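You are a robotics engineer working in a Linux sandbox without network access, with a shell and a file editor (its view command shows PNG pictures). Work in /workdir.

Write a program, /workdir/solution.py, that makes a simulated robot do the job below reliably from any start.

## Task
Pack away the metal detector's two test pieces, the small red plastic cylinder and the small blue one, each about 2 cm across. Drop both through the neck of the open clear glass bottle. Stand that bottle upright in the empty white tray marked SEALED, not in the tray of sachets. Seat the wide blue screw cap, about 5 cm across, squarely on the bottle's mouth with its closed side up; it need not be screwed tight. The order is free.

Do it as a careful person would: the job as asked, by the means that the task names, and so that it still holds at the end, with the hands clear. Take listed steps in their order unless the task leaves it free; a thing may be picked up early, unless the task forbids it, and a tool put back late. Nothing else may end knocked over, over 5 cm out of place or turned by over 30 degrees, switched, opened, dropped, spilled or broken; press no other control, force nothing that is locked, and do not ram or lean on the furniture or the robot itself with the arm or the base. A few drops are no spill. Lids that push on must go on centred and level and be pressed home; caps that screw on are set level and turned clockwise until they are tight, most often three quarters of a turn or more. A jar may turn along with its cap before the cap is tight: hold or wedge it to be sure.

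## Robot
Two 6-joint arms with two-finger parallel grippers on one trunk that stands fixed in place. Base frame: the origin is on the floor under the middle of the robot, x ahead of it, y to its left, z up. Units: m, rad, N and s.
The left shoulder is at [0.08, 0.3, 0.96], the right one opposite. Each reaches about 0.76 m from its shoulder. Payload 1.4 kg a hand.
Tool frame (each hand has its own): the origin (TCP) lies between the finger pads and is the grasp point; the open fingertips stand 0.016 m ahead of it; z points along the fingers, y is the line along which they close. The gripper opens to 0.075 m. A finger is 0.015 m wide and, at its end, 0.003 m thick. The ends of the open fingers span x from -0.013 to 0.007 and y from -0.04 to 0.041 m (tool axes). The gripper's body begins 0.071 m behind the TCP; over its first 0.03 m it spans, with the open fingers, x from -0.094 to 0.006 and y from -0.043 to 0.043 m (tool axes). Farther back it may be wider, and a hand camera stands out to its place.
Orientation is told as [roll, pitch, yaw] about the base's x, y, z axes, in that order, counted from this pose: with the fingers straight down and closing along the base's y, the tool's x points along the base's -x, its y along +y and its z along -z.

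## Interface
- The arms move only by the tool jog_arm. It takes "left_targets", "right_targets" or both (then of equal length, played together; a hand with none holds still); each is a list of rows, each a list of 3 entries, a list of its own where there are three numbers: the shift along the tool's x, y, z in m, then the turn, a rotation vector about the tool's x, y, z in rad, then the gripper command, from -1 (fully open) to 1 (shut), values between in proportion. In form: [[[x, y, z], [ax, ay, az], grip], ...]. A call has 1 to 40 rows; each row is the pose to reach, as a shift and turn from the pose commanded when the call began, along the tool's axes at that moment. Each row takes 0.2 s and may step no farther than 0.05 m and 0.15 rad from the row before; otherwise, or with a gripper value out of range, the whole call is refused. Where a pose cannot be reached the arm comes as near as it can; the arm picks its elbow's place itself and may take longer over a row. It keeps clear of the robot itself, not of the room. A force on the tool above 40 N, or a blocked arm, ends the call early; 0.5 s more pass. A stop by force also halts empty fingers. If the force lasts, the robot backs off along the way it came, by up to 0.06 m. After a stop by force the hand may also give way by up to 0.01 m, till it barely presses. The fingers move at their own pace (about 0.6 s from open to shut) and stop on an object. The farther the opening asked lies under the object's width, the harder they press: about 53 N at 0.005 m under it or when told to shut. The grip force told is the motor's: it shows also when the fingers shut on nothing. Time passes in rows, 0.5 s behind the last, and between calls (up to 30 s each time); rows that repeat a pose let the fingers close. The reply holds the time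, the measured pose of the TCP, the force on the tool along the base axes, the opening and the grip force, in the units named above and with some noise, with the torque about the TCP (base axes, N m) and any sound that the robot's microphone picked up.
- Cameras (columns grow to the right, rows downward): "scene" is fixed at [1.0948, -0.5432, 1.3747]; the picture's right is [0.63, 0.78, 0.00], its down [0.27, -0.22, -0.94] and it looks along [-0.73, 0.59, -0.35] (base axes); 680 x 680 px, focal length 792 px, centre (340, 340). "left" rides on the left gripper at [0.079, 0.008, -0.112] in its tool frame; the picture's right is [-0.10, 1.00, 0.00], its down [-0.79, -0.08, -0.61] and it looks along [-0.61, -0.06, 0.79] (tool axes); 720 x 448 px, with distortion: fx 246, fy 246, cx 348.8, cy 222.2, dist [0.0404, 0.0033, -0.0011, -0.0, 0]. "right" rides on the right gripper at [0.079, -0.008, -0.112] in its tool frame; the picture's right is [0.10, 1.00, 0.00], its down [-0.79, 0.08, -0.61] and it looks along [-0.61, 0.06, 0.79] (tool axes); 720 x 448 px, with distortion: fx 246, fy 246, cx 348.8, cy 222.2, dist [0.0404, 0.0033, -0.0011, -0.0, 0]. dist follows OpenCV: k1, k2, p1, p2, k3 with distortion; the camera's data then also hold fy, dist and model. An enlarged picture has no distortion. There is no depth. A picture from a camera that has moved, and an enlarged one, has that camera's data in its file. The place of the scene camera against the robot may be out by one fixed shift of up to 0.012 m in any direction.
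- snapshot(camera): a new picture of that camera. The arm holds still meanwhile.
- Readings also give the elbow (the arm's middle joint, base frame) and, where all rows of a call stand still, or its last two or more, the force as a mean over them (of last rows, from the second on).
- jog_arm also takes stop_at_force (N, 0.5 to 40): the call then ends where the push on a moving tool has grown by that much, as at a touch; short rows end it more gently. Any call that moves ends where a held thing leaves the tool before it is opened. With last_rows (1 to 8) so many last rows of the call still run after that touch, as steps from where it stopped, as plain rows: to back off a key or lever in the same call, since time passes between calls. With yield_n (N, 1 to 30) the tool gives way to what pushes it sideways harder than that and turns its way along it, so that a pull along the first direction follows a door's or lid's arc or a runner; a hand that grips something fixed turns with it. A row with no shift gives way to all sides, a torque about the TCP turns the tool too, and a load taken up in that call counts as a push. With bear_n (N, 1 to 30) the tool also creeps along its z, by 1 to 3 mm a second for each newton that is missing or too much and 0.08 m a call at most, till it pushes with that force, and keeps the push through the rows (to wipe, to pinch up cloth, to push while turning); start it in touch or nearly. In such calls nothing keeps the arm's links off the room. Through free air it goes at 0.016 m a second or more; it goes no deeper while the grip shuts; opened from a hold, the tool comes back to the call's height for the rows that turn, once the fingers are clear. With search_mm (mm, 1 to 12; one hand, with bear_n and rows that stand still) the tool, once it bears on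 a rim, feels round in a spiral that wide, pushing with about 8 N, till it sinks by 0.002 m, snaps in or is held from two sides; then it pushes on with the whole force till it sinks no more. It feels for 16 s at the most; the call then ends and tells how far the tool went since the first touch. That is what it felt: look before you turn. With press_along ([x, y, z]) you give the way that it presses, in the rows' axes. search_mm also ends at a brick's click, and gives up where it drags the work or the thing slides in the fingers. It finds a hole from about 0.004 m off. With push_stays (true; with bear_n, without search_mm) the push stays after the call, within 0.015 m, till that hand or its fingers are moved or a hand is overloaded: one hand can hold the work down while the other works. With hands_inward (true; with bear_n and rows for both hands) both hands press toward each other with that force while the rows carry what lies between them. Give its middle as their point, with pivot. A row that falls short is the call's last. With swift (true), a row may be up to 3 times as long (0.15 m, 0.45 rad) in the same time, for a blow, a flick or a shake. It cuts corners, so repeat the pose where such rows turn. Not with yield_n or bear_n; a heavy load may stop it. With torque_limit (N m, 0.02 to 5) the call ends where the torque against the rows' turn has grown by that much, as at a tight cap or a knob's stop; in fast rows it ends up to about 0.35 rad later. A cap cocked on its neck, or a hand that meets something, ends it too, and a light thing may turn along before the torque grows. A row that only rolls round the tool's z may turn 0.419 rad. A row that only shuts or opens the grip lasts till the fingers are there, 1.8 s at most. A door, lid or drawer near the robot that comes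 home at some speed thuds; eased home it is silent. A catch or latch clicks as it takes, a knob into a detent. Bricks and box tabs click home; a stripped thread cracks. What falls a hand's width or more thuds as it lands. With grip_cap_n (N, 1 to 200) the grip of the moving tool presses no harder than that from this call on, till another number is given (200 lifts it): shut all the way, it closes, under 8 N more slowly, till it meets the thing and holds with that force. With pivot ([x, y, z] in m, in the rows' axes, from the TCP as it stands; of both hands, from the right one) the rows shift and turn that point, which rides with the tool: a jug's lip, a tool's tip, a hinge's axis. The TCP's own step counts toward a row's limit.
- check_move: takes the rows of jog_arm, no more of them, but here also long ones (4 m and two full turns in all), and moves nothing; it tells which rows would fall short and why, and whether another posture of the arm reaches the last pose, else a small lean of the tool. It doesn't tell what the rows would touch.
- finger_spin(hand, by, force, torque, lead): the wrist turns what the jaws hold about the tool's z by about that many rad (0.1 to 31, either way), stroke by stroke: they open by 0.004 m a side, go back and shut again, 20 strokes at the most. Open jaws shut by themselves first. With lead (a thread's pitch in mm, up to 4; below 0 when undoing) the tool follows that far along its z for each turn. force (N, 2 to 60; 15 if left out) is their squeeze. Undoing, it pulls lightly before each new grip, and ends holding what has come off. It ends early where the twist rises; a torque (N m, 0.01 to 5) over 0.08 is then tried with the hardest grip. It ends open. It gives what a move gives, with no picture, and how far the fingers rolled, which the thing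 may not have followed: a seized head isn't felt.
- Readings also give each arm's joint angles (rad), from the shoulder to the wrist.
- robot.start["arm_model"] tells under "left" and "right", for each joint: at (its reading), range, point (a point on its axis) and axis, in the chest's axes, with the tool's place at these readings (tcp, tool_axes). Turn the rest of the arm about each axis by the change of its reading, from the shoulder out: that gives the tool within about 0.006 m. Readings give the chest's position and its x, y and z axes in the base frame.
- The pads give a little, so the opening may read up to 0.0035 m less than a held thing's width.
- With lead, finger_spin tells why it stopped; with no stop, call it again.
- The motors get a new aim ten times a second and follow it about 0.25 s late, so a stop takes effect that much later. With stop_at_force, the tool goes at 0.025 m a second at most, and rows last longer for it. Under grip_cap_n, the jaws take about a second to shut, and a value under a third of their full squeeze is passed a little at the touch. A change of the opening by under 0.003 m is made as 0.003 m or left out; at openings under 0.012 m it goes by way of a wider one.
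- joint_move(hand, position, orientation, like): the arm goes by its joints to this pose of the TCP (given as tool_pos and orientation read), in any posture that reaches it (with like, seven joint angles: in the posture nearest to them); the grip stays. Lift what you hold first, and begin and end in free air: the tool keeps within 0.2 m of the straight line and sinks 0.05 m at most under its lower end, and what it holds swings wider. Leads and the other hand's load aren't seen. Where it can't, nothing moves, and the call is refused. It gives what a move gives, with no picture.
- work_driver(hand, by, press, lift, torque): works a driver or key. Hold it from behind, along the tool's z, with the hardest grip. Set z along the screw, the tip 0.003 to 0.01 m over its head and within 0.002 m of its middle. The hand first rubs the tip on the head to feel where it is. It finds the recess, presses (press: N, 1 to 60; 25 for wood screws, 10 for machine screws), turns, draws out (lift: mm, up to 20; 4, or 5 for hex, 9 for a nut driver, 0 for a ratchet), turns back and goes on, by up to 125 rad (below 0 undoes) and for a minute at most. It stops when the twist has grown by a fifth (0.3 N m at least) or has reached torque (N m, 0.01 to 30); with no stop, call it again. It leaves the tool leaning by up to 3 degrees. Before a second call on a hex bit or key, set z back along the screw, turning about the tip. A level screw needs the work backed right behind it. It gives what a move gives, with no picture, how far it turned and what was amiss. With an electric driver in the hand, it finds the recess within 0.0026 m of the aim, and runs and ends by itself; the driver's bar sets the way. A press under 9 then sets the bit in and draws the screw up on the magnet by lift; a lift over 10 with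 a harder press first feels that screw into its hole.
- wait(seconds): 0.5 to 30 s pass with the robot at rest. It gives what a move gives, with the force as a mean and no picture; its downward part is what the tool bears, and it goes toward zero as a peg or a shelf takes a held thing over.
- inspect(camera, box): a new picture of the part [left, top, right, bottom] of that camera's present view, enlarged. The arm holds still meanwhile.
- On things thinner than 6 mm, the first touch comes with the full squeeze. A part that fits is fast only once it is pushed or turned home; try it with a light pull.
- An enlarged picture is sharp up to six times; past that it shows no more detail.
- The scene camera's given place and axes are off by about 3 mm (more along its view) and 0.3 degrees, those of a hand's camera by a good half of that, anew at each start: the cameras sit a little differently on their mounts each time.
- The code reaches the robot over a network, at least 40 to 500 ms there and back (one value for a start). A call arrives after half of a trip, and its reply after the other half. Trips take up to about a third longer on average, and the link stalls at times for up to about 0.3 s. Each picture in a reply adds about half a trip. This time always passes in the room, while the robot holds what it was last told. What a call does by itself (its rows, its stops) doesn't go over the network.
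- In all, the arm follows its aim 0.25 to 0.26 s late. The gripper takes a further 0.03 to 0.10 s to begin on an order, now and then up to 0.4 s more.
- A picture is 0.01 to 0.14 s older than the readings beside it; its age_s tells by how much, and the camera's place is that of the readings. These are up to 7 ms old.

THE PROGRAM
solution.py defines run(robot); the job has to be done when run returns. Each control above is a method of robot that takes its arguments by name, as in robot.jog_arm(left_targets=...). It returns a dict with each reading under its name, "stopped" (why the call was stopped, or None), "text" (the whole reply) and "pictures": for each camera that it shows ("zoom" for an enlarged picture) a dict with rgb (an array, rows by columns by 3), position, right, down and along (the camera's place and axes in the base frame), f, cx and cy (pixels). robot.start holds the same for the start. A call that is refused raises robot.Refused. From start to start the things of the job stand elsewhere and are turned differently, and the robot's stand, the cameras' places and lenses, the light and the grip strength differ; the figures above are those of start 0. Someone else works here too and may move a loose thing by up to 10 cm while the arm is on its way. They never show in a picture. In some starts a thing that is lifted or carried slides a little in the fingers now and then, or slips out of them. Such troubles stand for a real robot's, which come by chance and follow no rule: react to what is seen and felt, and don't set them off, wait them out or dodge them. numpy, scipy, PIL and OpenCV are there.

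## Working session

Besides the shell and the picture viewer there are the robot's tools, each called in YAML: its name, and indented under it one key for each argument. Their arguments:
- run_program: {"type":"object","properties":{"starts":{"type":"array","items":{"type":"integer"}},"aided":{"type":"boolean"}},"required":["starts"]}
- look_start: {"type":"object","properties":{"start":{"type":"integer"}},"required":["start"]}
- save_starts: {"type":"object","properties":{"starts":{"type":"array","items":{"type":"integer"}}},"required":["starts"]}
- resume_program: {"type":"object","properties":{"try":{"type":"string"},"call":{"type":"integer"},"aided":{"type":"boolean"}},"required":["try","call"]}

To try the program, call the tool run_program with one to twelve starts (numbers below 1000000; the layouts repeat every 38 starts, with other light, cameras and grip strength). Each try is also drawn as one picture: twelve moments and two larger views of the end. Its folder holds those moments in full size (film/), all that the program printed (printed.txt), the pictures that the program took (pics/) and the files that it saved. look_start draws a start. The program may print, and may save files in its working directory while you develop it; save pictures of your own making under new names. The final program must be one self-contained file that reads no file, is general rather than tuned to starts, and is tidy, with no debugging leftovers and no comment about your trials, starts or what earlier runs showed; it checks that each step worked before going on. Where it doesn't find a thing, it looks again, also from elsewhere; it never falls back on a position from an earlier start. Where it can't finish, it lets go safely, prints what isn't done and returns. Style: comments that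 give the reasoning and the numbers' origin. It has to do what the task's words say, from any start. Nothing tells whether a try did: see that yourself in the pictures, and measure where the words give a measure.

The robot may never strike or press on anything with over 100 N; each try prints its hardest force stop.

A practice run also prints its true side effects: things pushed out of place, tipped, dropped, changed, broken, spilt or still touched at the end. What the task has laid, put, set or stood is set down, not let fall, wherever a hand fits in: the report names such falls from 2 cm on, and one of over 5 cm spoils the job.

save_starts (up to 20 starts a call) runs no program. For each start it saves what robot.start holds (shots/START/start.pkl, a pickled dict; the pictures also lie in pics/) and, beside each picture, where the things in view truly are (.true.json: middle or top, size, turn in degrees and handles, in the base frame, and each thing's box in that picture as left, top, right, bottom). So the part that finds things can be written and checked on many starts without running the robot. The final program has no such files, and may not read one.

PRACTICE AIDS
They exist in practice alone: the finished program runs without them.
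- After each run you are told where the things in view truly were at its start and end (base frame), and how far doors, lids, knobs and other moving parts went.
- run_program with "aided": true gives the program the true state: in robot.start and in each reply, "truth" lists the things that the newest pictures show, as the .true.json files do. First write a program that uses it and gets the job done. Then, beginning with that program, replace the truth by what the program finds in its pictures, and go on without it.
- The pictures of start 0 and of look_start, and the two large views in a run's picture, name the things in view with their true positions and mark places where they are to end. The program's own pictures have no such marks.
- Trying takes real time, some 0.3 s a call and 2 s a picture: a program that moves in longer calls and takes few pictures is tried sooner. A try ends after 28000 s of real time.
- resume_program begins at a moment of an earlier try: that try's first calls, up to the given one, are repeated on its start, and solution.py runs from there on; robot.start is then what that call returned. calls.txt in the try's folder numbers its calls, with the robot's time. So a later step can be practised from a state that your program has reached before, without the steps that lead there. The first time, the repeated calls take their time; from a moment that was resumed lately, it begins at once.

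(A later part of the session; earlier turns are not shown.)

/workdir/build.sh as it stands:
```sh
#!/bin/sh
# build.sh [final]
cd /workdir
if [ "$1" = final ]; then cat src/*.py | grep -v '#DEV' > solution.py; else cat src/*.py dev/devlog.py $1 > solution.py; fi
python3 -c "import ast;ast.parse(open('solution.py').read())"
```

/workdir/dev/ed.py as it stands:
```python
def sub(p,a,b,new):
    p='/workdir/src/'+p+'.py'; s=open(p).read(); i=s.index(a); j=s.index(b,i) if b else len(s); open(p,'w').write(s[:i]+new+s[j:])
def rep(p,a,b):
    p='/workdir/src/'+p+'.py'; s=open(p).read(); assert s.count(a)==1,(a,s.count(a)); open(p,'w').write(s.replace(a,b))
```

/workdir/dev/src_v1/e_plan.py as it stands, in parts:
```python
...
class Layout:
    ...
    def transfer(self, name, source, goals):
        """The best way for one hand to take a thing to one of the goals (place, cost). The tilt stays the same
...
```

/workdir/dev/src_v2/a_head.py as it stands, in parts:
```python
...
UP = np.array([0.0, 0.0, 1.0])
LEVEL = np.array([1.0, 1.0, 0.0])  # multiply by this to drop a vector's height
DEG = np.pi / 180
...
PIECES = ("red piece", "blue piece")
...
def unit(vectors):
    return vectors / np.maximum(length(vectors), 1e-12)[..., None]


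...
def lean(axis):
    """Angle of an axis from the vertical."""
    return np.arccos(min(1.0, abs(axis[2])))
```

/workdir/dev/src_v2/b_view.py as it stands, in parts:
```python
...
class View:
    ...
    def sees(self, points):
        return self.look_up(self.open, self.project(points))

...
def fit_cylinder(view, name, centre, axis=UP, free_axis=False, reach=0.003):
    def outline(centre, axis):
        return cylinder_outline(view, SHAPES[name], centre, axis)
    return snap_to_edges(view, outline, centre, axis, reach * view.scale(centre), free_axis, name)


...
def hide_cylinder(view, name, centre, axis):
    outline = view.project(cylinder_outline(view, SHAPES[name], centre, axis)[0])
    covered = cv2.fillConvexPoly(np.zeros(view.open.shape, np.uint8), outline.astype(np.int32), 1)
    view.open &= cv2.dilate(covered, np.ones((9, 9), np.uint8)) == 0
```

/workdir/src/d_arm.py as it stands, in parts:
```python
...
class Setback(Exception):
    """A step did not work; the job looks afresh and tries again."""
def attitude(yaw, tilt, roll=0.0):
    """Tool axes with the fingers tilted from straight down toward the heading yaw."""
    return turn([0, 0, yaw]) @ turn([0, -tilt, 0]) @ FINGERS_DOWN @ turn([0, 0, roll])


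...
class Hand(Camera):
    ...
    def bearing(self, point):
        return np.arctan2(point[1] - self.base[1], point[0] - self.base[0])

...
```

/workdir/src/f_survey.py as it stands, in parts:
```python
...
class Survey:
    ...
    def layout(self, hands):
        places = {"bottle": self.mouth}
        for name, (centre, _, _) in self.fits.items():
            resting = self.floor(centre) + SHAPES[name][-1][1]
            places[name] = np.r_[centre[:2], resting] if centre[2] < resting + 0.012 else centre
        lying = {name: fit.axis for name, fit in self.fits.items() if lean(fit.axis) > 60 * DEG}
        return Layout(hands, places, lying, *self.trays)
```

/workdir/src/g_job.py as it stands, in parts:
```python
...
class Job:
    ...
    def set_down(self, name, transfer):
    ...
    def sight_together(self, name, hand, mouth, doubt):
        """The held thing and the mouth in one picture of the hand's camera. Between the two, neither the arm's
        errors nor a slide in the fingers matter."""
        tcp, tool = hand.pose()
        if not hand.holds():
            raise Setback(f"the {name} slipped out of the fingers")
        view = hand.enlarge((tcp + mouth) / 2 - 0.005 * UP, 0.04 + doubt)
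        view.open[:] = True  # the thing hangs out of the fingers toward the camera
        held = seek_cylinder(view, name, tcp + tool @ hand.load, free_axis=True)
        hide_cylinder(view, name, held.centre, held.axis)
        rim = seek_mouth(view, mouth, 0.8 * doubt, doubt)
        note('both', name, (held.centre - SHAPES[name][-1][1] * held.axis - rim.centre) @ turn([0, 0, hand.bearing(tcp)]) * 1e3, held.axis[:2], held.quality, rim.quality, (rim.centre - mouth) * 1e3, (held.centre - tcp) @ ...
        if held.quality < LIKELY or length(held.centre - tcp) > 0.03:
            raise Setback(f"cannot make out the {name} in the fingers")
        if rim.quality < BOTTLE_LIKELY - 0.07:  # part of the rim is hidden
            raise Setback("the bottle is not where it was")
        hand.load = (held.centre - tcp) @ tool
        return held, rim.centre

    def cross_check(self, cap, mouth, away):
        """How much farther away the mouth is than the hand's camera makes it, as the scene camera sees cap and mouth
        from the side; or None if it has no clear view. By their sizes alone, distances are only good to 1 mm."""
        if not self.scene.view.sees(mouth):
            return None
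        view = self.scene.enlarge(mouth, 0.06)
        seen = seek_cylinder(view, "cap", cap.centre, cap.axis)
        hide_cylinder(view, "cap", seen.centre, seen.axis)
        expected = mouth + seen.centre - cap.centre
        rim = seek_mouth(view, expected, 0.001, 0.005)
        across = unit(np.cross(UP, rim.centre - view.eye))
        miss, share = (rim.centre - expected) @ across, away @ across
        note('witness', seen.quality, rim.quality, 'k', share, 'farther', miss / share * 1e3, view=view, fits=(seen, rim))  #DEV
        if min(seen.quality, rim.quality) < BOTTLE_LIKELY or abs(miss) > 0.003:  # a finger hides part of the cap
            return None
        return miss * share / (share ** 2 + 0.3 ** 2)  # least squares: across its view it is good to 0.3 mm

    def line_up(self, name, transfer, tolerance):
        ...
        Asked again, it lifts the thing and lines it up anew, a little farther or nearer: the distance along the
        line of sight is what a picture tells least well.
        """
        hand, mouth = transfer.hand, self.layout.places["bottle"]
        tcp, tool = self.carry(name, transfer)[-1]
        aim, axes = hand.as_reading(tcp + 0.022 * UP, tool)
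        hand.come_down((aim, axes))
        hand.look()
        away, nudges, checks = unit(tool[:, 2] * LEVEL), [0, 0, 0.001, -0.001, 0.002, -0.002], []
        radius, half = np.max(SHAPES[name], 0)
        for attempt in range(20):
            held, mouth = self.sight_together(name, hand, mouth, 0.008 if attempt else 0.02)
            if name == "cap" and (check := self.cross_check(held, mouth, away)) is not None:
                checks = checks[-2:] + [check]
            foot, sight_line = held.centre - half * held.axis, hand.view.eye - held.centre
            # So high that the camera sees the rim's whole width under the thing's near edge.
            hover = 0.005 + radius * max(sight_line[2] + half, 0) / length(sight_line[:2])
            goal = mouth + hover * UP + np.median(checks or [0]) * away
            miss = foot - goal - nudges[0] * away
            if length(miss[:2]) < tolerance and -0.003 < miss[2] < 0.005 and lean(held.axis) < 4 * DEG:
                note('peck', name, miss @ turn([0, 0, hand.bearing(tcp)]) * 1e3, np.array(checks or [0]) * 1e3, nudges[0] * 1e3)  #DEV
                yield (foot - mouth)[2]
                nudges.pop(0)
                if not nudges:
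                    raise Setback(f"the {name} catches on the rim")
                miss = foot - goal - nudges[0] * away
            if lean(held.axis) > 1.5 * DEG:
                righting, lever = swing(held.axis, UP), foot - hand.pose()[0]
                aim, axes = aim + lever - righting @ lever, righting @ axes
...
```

```bash
cd /workdir && for s in 18 14; do echo == $s; sed -n '/TEST DROP/,$p' runs/028_start$s/notes.txt | grep -E 'TRUE test|plan|close|grip|lower|setback|sight.*,.*,.*,.*,.*,.*,.*,' | grep -vE 'sight.* 0\.[0-5][0-9]*\) ' | head -32 | cut -c1-200; done
```

```text
== 18
86 t114 setback TEST DROP red piece
92 t125   TRUE test piece (0.493 -0.053 0.891) 0
106 t125 .sight red piece right ([0.491,-0.056,0.896] [0.0,0.0,1.0] 0.987) [0.987,0.363,0.424,0.532,0.845,0.62,0.433,0.373,0.323,0.337,0.524,0.547,0.41]
107 t125 .sight red piece scene ([0.493,-0.052,0.892] [0.0,0.0,1.0] 0.901) [0.901,0.513,0.247,0.208,0.305,0.311,0.238,0.296,0.207,0.223,0.365,0.554,0.545]
110 t125 plan red piece True right 47 0.144 [0.559,-0.304,1.039]
114 t146 close red piece right [-1.084,-0.757,-0.618] [-0.011,-0.009,1.0] 0.954 twist [0.4,1.7,-3.3]
119 t153 grip red piece 0.0231 [-0.036,0.18,0.996] [-0.7,-5.7,2.1]
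124 t163   TRUE test piece (0.558 -0.297 1.055) 1
129 t169 lower [-6.4,-7.3,-6.5] -0.181
135 t179   TRUE test piece (0.553 -0.307 0.900) 0
149 t179 .sight red piece right ([0.515,0.375,0.894] [0.707,0.707,0.0] 0.619) [0.562,0.568,0.594,0.56,0.619,0.578,0.507,0.563,0.419,0.585,0.528,0.471,0.51]
153 t179 plan blue piece True right 47 0.286 [0.559,-0.304,1.039]
157 t200 close blue piece right [4.0,-1.5,1.1] [0.0,0.0,1.0] 0.907 twist [0.2,1.1,-4.1]
162 t207 grip blue piece 0.0221 [0.274,0.412,-0.655] [-4.8,-4.2,1.0]
168 t221 setback TEST DROP blue piece
174 t232   TRUE test piece (0.524 -0.140 0.891) 180
182 t232 .sight blue piece left ([0.522,-0.139,0.894] [0.0,0.0,1.0] 0.949) [0.949,0.406,0.367,0.589,0.34,0.328,0.332,0.313,0.508,0.949,0.457,0.399,0.299]
183 t232 .sight blue piece right ([0.524,-0.142,0.892] [0.0,0.0,1.0] 0.732) [0.732,0.394,0.403,0.619,0.409,0.409,0.428,0.486,0.366,0.52,0.418,0.516,0.438]
184 t232 .sight blue piece right ([0.524,-0.142,0.892] [0.0,0.0,1.0] 0.731) [0.731,0.421,0.401,0.629,0.408,0.41,0.382,0.516,0.334,0.529,0.395,0.47,0.444]
185 t232 .sight blue piece scene ([0.523,-0.145,0.89] [0.0,0.0,1.0] 0.924) [0.924,0.356,0.2,0.208,0.261,0.33,0.355,0.306,0.238,0.235,0.253,0.367,0.58]
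188 t232 plan blue piece True right 42 0.192 [0.559,-0.304,1.039]
192 t251 close blue piece right [-3.6,0.6,-1.3] [-0.003,-0.003,1.0] 0.925 twist [0.2,1.6,-3.4]
198 t259 grip blue piece 0.0227 [0.257,0.035,0.294] [-1.1,-4.8,2.4]
203 t268   TRUE test piece (0.560 -0.299 1.054) 178
222 t300 lower [-7.1,-6.0,-7.2] -0.888
228 t310   TRUE test piece (0.575 -0.294 0.900) 0
241 t310 plan cap True right 42 0.000 [0.559,-0.304,1.041]
245 t328 close cap right [-2.1,0.7,0.6] [0.0,0.0,1.0] 0.933 twist [0.4,1.7,-3.3]
250 t335 grip cap 0.046 [1.1,1.4,2.4] [0.9,-5.5,1.8]
275 t368 lower [-5.8,-6.8,-6.8,-7.0,-5.8,-7.2,-6.7] 0.141
== 14
91 t136 setback TEST DROP red piece
97 t149   TRUE test piece (0.608 -0.124 0.891) 0
109 t149 .sight red piece left ([0.454,0.518,0.861] [0.707,0.707,0.0] 0.617) [0.511,0.375,0.514,0.612,0.617,0.579,0.327,0.321,0.291,0.32,0.307,0.336,0.31]
110 t149 .sight red piece left ([0.453,0.516,0.866] [0.866,0.5,0.0] 0.614) [0.544,0.392,0.451,0.614,0.608,0.528,0.307,0.262,0.312,0.332,0.311,0.372,0.311]
111 t149 .sight red piece right ([0.614,-0.122,0.894] [0.0,0.0,1.0] 0.984) [0.984,0.41,0.553,0.862,0.542,0.411,0.355,0.322,0.34,0.569,0.38,0.377,0.384]
112 t149 .sight red piece scene ([0.616,-0.12,0.892] [0.0,0.0,1.0] 0.927) [0.927,0.431,0.257,0.177,0.229,0.317,0.358,0.312,0.301,0.269,0.229,0.297,0.508]
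115 t149 plan red piece True right 47 0.144 [0.587,-0.34,1.039]
119 t174 close red piece right [-2.5,-2.0,1.4] [0.006,0.004,1.0] 0.833 twist [-0.4,-2.6,-1.7]
127 t185 grip red piece 0.0221 [1.056,0.918,0.79] [-0.3,3.9,-3.2]
132 t196   TRUE test piece (0.581 -0.344 1.055) 1
139 t207 lower [-4.8,-6.8,-7.4] -1.651
145 t218   TRUE test piece (0.571 -0.354 0.900) 90
157 t218 .sight red piece left ([0.452,0.516,0.866] [0.866,0.5,0.0] 0.614) [0.553,0.364,0.468,0.614,0.595,0.528,0.305,0.312,0.325,0.294,0.334,0.335,0.323]
158 t218 .sight red piece right ([0.455,0.157,0.856] [0.966,0.259,0.0] 0.685) [0.503,0.522,0.685,0.502,0.524,0.524,0.525,0.648,0.545,0.613,0.58,0.435,0.369]
162 t218 plan blue piece True right 47 0.144 [0.587,-0.341,1.039]
166 t241 close blue piece right [1.9,2.0,-1.2] [0.0,0.0,1.0] 0.882 twist [-0.5,-2.7,-1.8]
172 t251 grip blue piece 0.0224 [0.339,0.219,0.609] [-2.1,1.8,-2.0]
178 t266 setback TEST DROP blue piece
184 t277   TRUE test piece (0.123 0.218 0.011) 90
210 t300 .sight blue piece left ([0.473,0.342,0.909] [0.0,1.0,0.0] 0.631) [0.264,0.548,0.275,0.188,0.21,0.177,0.22,0.631,0.174,0.133,0.125,0.164,0.222]
261 t364 .sight blue piece left ([0.471,0.341,0.914] [0.0,1.0,0.0] 0.625) [0.296,0.532,0.295,0.216,0.189,0.16,0.181,0.625,0.156,0.141,0.142,0.171,0.232]
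```

```bash
cd /workdir && sed -n '/^203 /,/^222 /p' runs/028_start18/notes.txt | cut -c1-150; cat > dev/t_drop.py <<'EOF'

_pick=Job.pick; _dropped=set()
def pick(self,name,transfer):
    if 'piece' in name and name not in _dropped:
        h=transfer.hand; p=self.layout.places[name]
        yaw=np.arctan2(*transfer.pick_tool[1::-1,2])
        _pick(self,name,transfer._replace(tilt=59,pick_tool=attitude(yaw,59*DEG)))
        _dropped.add(name)
        goal=np.array([p[0]*0+self.layout.trays[0].centre[0]-.07,-.11,.896])
        self.set_down(name,transfer._replace(goal=goal,goal_tool=attitude(h.bearing(goal)+(.5 if name[0]=='r' else -.9),2*DEG)))
        self.astray.add(name)
        raise Setback('TEST DROP '+name)
    _pick(self,name,transfer)
Job.pick=pick
EOF
./build.sh dev/t_drop.py
```

```text
203 t268   TRUE test piece (0.560 -0.299 1.054) 178
204 t268 both blue piece [1.3,2.7,22.9] [0.021,0.005] 0.897 0.609 [0.5,-1.8,-0.5] [5.8,0.8,7.6]
205 t272 . r 11 [0.56,-0.302,1.053] [0.8,0.5,-7.0] [-0.2,17.5,-5.5] 0.0227
206 t272 both blue piece [-1.1,0.8,8.9] [0.055,0.001] 0.829 0.671 [0.238,-0.223,0.021] [5.8,1.0,7.4]
207 t276 . r 13 [0.559,-0.302,1.054] [1.0,0.4,-6.9] [2.9,20.2,-7.4] 0.0227
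208 t276 both blue piece [-0.1,0.5,9.4] [-0.118,0.008] 0.731 0.652 [0.104,-0.143,0.447] [6.2,1.1,6.6]
209 t279 . r 13 [0.561,-0.302,1.054] [0.6,0.7,-6.5] [1.7,18.7,-7.5] 0.0227
210 t279 both blue piece [-0.8,-0.1,10.3] [0.124,-0.007] 0.827 0.636 [-0.301,0.148,-1.234] [6.1,0.6,7.6]
211 t283 . r 13 [0.56,-0.304,1.055] [0.8,-0.5,-5.7] [-1.4,18.9,-3.3] 0.0227
212 t283 both blue piece [0.5,-1.3,10.0] [-0.051,0.003] 0.806 0.655 [-0.114,0.073,1.248] [6.2,0.7,7.5]
213 t287 . r 13 [0.56,-0.302,1.053] [0.5,0.6,-6.8] [0.6,18.0,-6.2] 0.0227
214 t287 both blue piece [-1.5,0.5,9.8] [0.044,0.004] 0.812 0.669 [0.48,-0.085,-0.78] [6.1,0.6,6.8]
215 t291 . r 13 [0.559,-0.302,1.053] [-0.1,0.8,-7.0] [-2.9,16.3,-4.4] 0.0227
216 t291 both blue piece [-1.2,0.6,8.5] [-0.013,0.007] 0.731 0.645 [-0.208,0.007,0.954] [6.3,0.9,6.7]
217 t294 . r 13 [0.559,-0.302,1.054] [-0.7,0.7,-6.0] [-2.9,16.3,-4.4] 0.0227
218 t294 both blue piece [0.1,0.1,9.7] [-0.089,0.008] 0.726 0.659 [-0.06,-0.178,-0.098] [6.1,0.6,7.1]
219 t298 . r 13 [0.562,-0.302,1.053] [0.5,0.9,-7.1] [-3.5,15.6,-6.3] 0.0227
220 t298 both blue piece [0.7,0.3,9.2] [0.068,-0.001] 0.834 0.656 [0.166,-0.016,-0.98] [5.9,0.7,7.5]
220 t298 peck blue piece [0.744,0.268,-1.045] [0.0] 0.000
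221 t299 . r 1 [0.562,-0.303,1.049] [0.3,0.7,-6.0] [-3.5,15.6,-6.3] 0.0227
222 t300 . r 1 [0.562,-0.303,1.043] [0.2,0.6,-7.2] [-4.1,17.7,-7.0] 0.0227
```

run_program:
  starts: [56]
  aided: true

```text
start 56: the program ran to its end; ended at 526 s after 373 calls; force stops 0; side effects: none; picture: runs/029_start56/film.png
truly, at the start (base frame, m): test piece middle [0.498, -0.153, 0.891], turned 62.0 degrees; lab bottle middle [0.646, 0.005, 0.948], turned -113.0 degrees; test piece middle [0.522, -0.07, 0.891], turned -2.0 degrees; tray middle [0.56, -0.305, 0.9], turned 90.0 degrees; cap middle [0.53, 0.025, 0.893], turned 90.0 degrees; powder sachet middle [0.529, 0.296, 0.888], turned 89.0 degrees; powder sachet middle [0.527, 0.434, 0.896], turned 90.0 degrees; tray middle [0.57, 0.4, 0.895], turned -90.0 degrees; powder sachet middle [0.526, 0.503, 0.888], turned 91.0 degrees; desiccant canister middle [0.579, -0.481, 0.894], turned 80.0 degrees; powder sachet middle [0.614, 0.434, 0.888], turned 89.0 degrees; powder sachet middle [0.614, 0.434, 0.896], turned 89.0 degrees; desiccant dish middle [0.6, -0.5, 0.891], turned 90.0 degrees; desiccant canister middle [0.578, -0.522, 0.894], turned -72.0 degrees; desiccant canister middle [0.621, -0.481, 0.894], turned 66.0 degrees; powder sachet middle [0.611, 0.504, 0.888], turned 88.0 degrees
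truly, at the end (base frame, m): lab bottle middle [0.558, -0.303, 0.952], turned -141.0 degrees; tray middle [0.56, -0.305, 0.9], turned 90.0 degrees; cap middle [0.558, -0.303, 1.017], turned 54.0 degrees
truly, parts that move: metal detector reject flap turns from 0 (shut) to 50 (open) degrees: -0 at the start, -0 to -0 on the way, -0 at the end; metal detector main switch turns from 0 (shut) to 90 (open) degrees: 0 at the start, 0 to 0 on the way, 0 at the end; metal detector reset button slides from 0 (shut) to 3 (open) mm: -0 at the start, -0 to -0 on the way, -0 at the end
Trying again: TEST DROP red piece.
Trying again: TEST DROP blue piece.
Done.
```

```bash
cd /workdir && sed -n '/TEST DROP/,$p' runs/029_start56/notes.txt | grep -E 'TRUE test|plan|close|grip|lower|setback|sight.*,.*,.*,.*,.*,.*,.*,' | grep -vE 'sight.* 0\.[0-5][0-9]*\) ' | head -52 | cut -c1-200; echo; for d in runs/02[3-9]_*; do awk -v d=${d##*/} '$3=="both"{n++} $3=="lower"&&n{s=s" "n;n=0} END{printf "%s:%s |", d,s}' $d/notes.txt; done
```

```text
92 t128 setback TEST DROP red piece
97 t137   TRUE test piece (0.502 -0.100 0.891) 90
112 t137 .sight red piece right ([0.499,-0.108,0.899] [0.707,0.707,0.0] 0.906) [0.739,0.307,0.378,0.518,0.906,0.628,0.496,0.296,0.342,0.285,0.461,0.405,0.313]
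113 t137 .sight red piece scene ([0.502,-0.107,0.89] [0.707,0.707,0.0] 0.769) [0.334,0.217,0.358,0.441,0.769,0.44,0.402,0.367,0.301,0.222,0.324,0.173,0.192]
116 t137 plan red piece False right 88 0.172 [0.506,-0.075,0.891]
120 t160 close red piece right [1.3,1.9,0.5] [0.659,0.752,0.01] 0.933 twist [0.2,1.5,-2.7]
129 t172 grip red piece 0.0235 [-0.067,0.403,-0.015] [0.9,-8.3,-0.5]
139 t188 lower [2.8,2.6,2.8,2.4,2.7,7.5,12.0] 12.032
146 t201   TRUE test piece (0.502 -0.071 0.891) 0
160 t201 .sight red piece right ([0.499,-0.078,0.896] [0.0,0.0,1.0] 0.983) [0.983,0.391,0.442,0.561,0.805,0.55,0.398,0.381,0.297,0.34,0.513,0.506,0.403]
161 t201 .sight red piece scene ([0.502,-0.074,0.892] [0.0,0.0,1.0] 0.929) [0.929,0.313,0.162,0.19,0.28,0.31,0.276,0.261,0.242,0.25,0.29,0.311,0.477]
164 t201 plan red piece True right 47 0.144 [0.559,-0.309,1.039]
168 t224 close red piece right [-1.277,-1.25,-0.672] [-0.01,-0.005,1.0] 0.920 twist [0.1,1.8,-3.1]
174 t234 grip red piece 0.0223 [0.424,0.618,1.305] [2.2,-7.0,0.2]
179 t244   TRUE test piece (0.559 -0.302 1.054) 2
184 t251 lower [-5.4,-5.5,-5.2] 0.066
190 t261   TRUE test piece (0.572 -0.314 0.900) 180
204 t261 .sight red piece right ([0.468,0.181,0.985] [0.0,1.0,0.0] 0.624) [0.614,0.543,0.57,0.531,0.474,0.468,0.593,0.624,0.453,0.603,0.485,0.493,0.381]
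207 t261 plan blue piece True right 47 0.292 [0.558,-0.309,1.039]
211 t285 close blue piece right [1.5,1.0,1.7] [0.0,0.0,1.0] 0.901 twist [-0.1,1.0,-4.2]
216 t293 grip blue piece 0.0223 [0.245,0.495,-0.588] [0.7,-8.0,-1.5]
225 t308 lower [-9.2,-6.9,-7.3,-6.4,-2.6,2.1] 7.132
227 t310 setback TEST DROP blue piece
232 t321   TRUE test piece (0.496 -0.113 0.891) 90
240 t321 .sight blue piece left ([0.494,-0.115,0.895] [-0.707,0.707,0.0] 0.772) [0.472,0.432,0.306,0.359,0.364,0.348,0.394,0.368,0.334,0.516,0.772,0.769,0.58]
241 t321 .sight blue piece left ([0.493,-0.114,0.896] [-0.866,0.5,0.0] 0.764) [0.51,0.459,0.421,0.362,0.364,0.454,0.425,0.407,0.367,0.543,0.756,0.764,0.537]
242 t321 .sight blue piece right ([0.505,-0.112,0.874] [-0.866,0.5,0.0] 0.797) [0.376,0.284,0.223,0.277,0.366,0.302,0.31,0.265,0.285,0.275,0.421,0.797,0.418]
243 t321 .sight blue piece right ([0.504,-0.112,0.875] [-0.866,0.5,0.0] 0.808) [0.342,0.304,0.266,0.258,0.409,0.291,0.266,0.251,0.284,0.247,0.432,0.808,0.444]
248 t321 plan blue piece False left 88 0.099 [0.509,-0.075,0.891]
252 t346 close blue piece left [-0.3,-10.3,0.7] [-0.796,0.605,-0.028] 0.932 twist [3.0,2.2,1.0]
259 t356 grip blue piece 0.0232 [-0.415,-1.044,-0.754] [0.3,10.3,-0.7]
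269 t373 lower [6.3,5.4,5.0,5.5,7.4,12.1,16.7] 16.679
276 t385   TRUE test piece (0.502 -0.074 0.891) 0
285 t385 .sight blue piece right ([0.5,-0.081,0.895] [0.0,0.0,1.0] 0.980) [0.98,0.37,0.44,0.581,0.813,0.526,0.417,0.37,0.307,0.335,0.511,0.467,0.373]
286 t385 .sight blue piece scene ([0.502,-0.078,0.892] [0.0,0.0,1.0] 0.915) [0.915,0.319,0.184,0.228,0.215,0.362,0.289,0.314,0.246,0.318,0.455,0.477,0.574]
289 t385 plan blue piece True right 47 0.144 [0.559,-0.309,1.039]
293 t406 close blue piece right [-1.9,-1.4,-1.1] [-0.004,-0.002,1.0] 0.932 twist [0.1,1.7,-3.2]
299 t415 grip blue piece 0.0228 [0.673,0.57,1.401] [2.6,-6.7,-0.4]
304 t425   TRUE test piece (0.560 -0.301 1.056) 2
315 t444 lower [-1.1,-2.9,-3.1] 0.118
321 t454   TRUE test piece (0.548 -0.319 0.900) 0
334 t454 plan cap True right 42 0.000 [0.559,-0.309,1.041]
338 t476 close cap right [-1.132,-0.508,0.911] [0.0,0.0,1.0] 0.934 twist [0.1,1.8,-3.2]
345 t485 grip cap 0.046 [-0.164,-0.469,-1.14] [3.7,-6.1,-1.3]
362 t509 lower [-6.3,-5.6,-5.8,-5.5,-4.7,-6.4,-5.7,-5.1] -0.358

023_start11: 3 4 3 |023_start19: 3 2 4 |023_start3: 2 3 9 |023_start7: 3 2 4 |023_start8: 3 2 5 |023_start9: 5 3 2 2 |024_start12: 3 4 4 3 4 |024_start13: 3 3 6 1 |024_start14: 2 7 2 |024_start15: 2 5 3 |024_start17: 2 2 5 |024_start18: 2 2 |024_start40: 3 2 7 1 5 |024_start43: 2 2 4 2 |024_start57: 2 |024_start95: 4 3 4 |025_start12: 3 2 4 |025_start18: 2 4 3 |025_start40: 10 4 3 |025_start57: 2 |026_start133: 4 3 2 |026_start57: 2 2 2 |027_start14: |027_start2: |027_start6: |028_start14: 3 |028_start18: 2 9 5 |029_start56: 2 5 2 |
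```

```bash
cd /workdir && grep 'both' runs/025_start40/notes.txt | head -10 | cut -c1-120; grep 'both cap' runs/023_start3/notes.txt runs/024_start40/notes.txt runs/028_start18/notes.txt -h | cut -c1-120; grep -h 'TRUE' runs/02[3-9]_*/notes.txt | awk '/cap|piece/{ z=$(NF-1); sub(/\)/,"",z); if (z>1.03) print $4, $NF}' | sort | uniq -c
```

```text
88 t129 both red piece [2.4,1.2,25.1] [0.116,0.029] 0.780 0.647 [-1.5,-1.4,-1.7] [10.7,-1.1,6.5]
90 t134 both red piece [-4.6,-0.3,10.5] [0.012,0.007] 0.812 0.559 [2.4,0.8,-0.2] [10.5,-0.9,6.1]
92 t138 both red piece [-0.0,-0.3,13.2] [0.004,0.003] 0.806 0.527 [-1.8,-0.1,0.2] [10.6,-1.1,5.4]
94 t142 both red piece [2.1,-0.2,9.2] [-0.005,0.002] 0.816 0.534 [0.019,-0.314,-0.06] [10.6,-0.9,5.8]
96 t146 both red piece [2.0,0.3,5.4] [-0.011,0.001] 0.838 0.525 [0.198,0.272,0.043] [9.9,-1.1,6.9]
98 t150 both red piece [-0.7,-1.0,1.6] [0.005,0.004] 0.793 0.532 [-0.684,-0.288,0.35] [10.7,-1.3,5.7]
100 t155 both red piece [-0.6,1.9,9.3] [0.005,0.006] 0.837 0.536 [0.503,-0.115,-0.287] [10.9,-1.1,6.1]
102 t159 both red piece [-0.1,-1.8,8.4] [0.001,0.004] 0.816 0.530 [0.053,0.136,0.213] [10.5,-1.1,5.9]
104 t164 both red piece [-0.1,1.2,9.9] [0.002,0.006] 0.815 0.528 [-0.068,0.067,-0.137] [10.5,-1.0,6.0]
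106 t168 both red piece [-0.3,1.0,6.9] [0.005,0.004] 0.823 0.550 [-0.159,-0.284,-0.112] [10.8,-1.0,5.8]
178 t205 both cap [-1.2,-4.0,26.9] [0.015,-0.002] 0.911 0.570 [0.1,3.5,-0.7] [7.2,-1.3,2.4]
180 t209 both cap [0.7,0.5,10.2] [0.015,-0.003] 0.933 0.617 [-0.638,-0.113,0.14] [7.0,-1.4,1.9]
182 t212 both cap [-0.3,-1.5,9.1] [0.017,-0.005] 0.923 0.636 [0.076,0.07,0.084] [6.9,-1.2,2.0]
184 t216 both cap [-0.1,1.8,8.9] [0.014,-0.006] 0.924 0.641 [0.055,0.187,-0.059] [6.5,-1.1,2.1]
186 t220 both cap [0.0,1.2,10.8] [0.014,-0.007] 0.913 0.626 [0.166,-0.429,-0.214] [7.1,-1.5,2.4]
188 t223 both cap [0.9,-1.4,10.0] [0.009,-0.01] 0.946 0.633 [-0.345,0.402,0.182] [7.0,-1.5,2.2]
190 t227 both cap [-0.9,0.6,7.5] [0.018,-0.005] 0.918 0.653 [0.066,-0.238,-0.074] [7.0,-1.2,2.3]
192 t230 both cap [-1.0,0.9,7.9] [0.017,-0.005] 0.923 0.646 [-0.25,-0.018,0.137] [7.2,-1.4,2.2]
194 t234 both cap [0.4,0.4,11.4] [0.01,-0.009] 0.914 0.621 [0.358,-0.163,-0.913] [7.7,-1.4,2.6]
174 t267 both cap [2.0,-0.9,26.3] [0.017,-0.005] 0.951 0.613 [-2.1,0.2,-0.4] [3.7,-0.7,2.7]
176 t272 both cap [-1.1,0.1,11.8] [0.019,-0.004] 0.930 0.568 [-0.011,-0.067,0.117] [4.0,-0.7,2.9]
178 t276 both cap [-0.1,0.0,17.8] [0.008,-0.007] 0.918 0.579 [0.038,-0.105,-0.314] [3.9,-1.1,2.8]
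180 t280 both cap [-4.0,0.6,8.1] [0.019,-0.005] 0.929 0.628 [3.1,0.9,-0.9] [3.9,-0.7,2.6]
182 t284 both cap [3.8,-0.2,10.4] [0.019,-0.005] 0.928 0.563 [-3.1,-0.6,1.3] [3.8,-0.8,2.8]
184 t289 both cap [-2.7,0.6,11.0] [0.019,-0.004] 0.916 0.570 [2.6,0.3,-1.0] [3.6,-0.8,2.7]
186 t293 both cap [0.6,-0.6,12.3] [0.021,-0.005] 0.913 0.563 [-2.6,-0.5,0.6] [4.2,-0.7,2.8]
195 t305 both cap [1.0,-0.6,11.4] [0.02,-0.005] 0.929 0.559 [0.166,0.037,0.147] [4.1,-0.6,2.7]
204 t317 both cap [-0.0,0.7,11.7] [0.022,-0.003] 0.921 0.566 [-0.052,-0.014,0.031] [4.1,-0.7,2.6]
206 t322 both cap [0.7,0.0,11.9] [0.02,-0.005] 0.920 0.565 [0.075,-0.203,0.052] [3.9,-0.9,2.5]
208 t326 both cap [-0.0,-0.1,11.9] [0.019,-0.006] 0.931 0.559 [-0.116,0.466,-0.168] [3.8,-0.9,2.7]
210 t330 both cap [-1.9,-0.2,11.5] [0.022,-0.005] 0.927 0.545 [0.228,-0.349,0.157] [3.9,-0.7,2.8]
212 t335 both cap [-1.6,-0.2,13.6] [0.021,-0.006] 0.918 0.574 [-0.241,0.12,0.184] [4.0,-0.7,2.6]
256 t346 both cap [-2.9,4.8,25.4] [0.03,-0.01] 0.959 0.585 [2.4,-2.9,-0.5] [7.3,0.8,5.3]
259 t350 both cap [-1.1,1.1,14.1] [-0.001,0.001] 0.894 0.650 [0.548,0.106,-0.349] [8.2,0.8,6.0]
262 t354 both cap [-0.1,-1.3,14.2] [-0.003,0.0] 0.906 0.651 [-0.071,-0.046,0.053] [7.4,0.6,5.8]
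265 t358 both cap [-0.7,-1.0,15.0] [-0.005,0.0] 0.917 0.658 [0.077,-0.164,-0.247] [7.4,-0.4,5.8]
268 t363 both cap [-0.4,0.2,15.0] [-0.005,0.0] 0.927 0.651 [0.167,0.207,0.076] [7.1,0.6,6.0]
     13 cap 1
      6 cap 2
      1 cap 3
      1 cap 8
     25 test 1
      1 test 178
     17 test 2
      3 test 3
      1 test 5
```

```bash
cd /workdir && python3 - <<'EOF'
exec(open('dev/ed.py').read())
rep('g_job','''        hide_cylinder(view, name, held.centre, held.axis)
''','''        if name in PIECES and lean(held.axis) < 8 * DEG:  # so squat an outline doesn't tell a smaller lean
            held = held._replace(centre=fit_cylinder(view, name, held.centre).centre, axis=UP)
        hide_cylinder(view, name, held.centre, held.axis)
''')
sub('g_job','''        """How much farther away the mouth''','        view = self.scene.enlarge','''        """How much farther away the mouth is than the hand's camera makes it, which has only the sizes of cap and
        rim to go by (good to 1 mm). The scene camera sees both from the side, unless something is in the way."""
        if not self.scene.view.sees(mouth):
            return 0.0
''')
rep('g_job','''abs(miss) > 0.003:  # a finger hides part of the cap
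            return None''','''abs(miss) > 0.004:  # a finger hides part of the cap
            return 0.0''')
rep('g_job','away, nudges, checks = unit(tool[:, 2] * LEVEL), [0, 0, 0.001, -0.001, 0.002, -0.002], []','away, nudges = unit(tool[:, 2] * LEVEL), [0, 0, 0.001, -0.001, 0.002, -0.002]')
rep('g_job','''            if name == "cap" and (check := self.cross_check(held, mouth, away)) is not None:
                checks = checks[-2:] + [check]
''','')
rep('g_job','''            goal = mouth + hover * UP + np.median(checks or [0]) * away
''','''            goal = mouth + hover * UP
            if name == "cap":
                goal += self.cross_check(held, mouth, away) * away
''')
rep('g_job',"np.array(checks or [0]) * 1e3","(goal - mouth) @ away * 1e3")
rep('g_job','for attempt in range(20):','for attempt in range(30):  # three or four are usual; the arm scatters by up to a millimetre')
EOF
./build.sh
```

```text
(no output)
```

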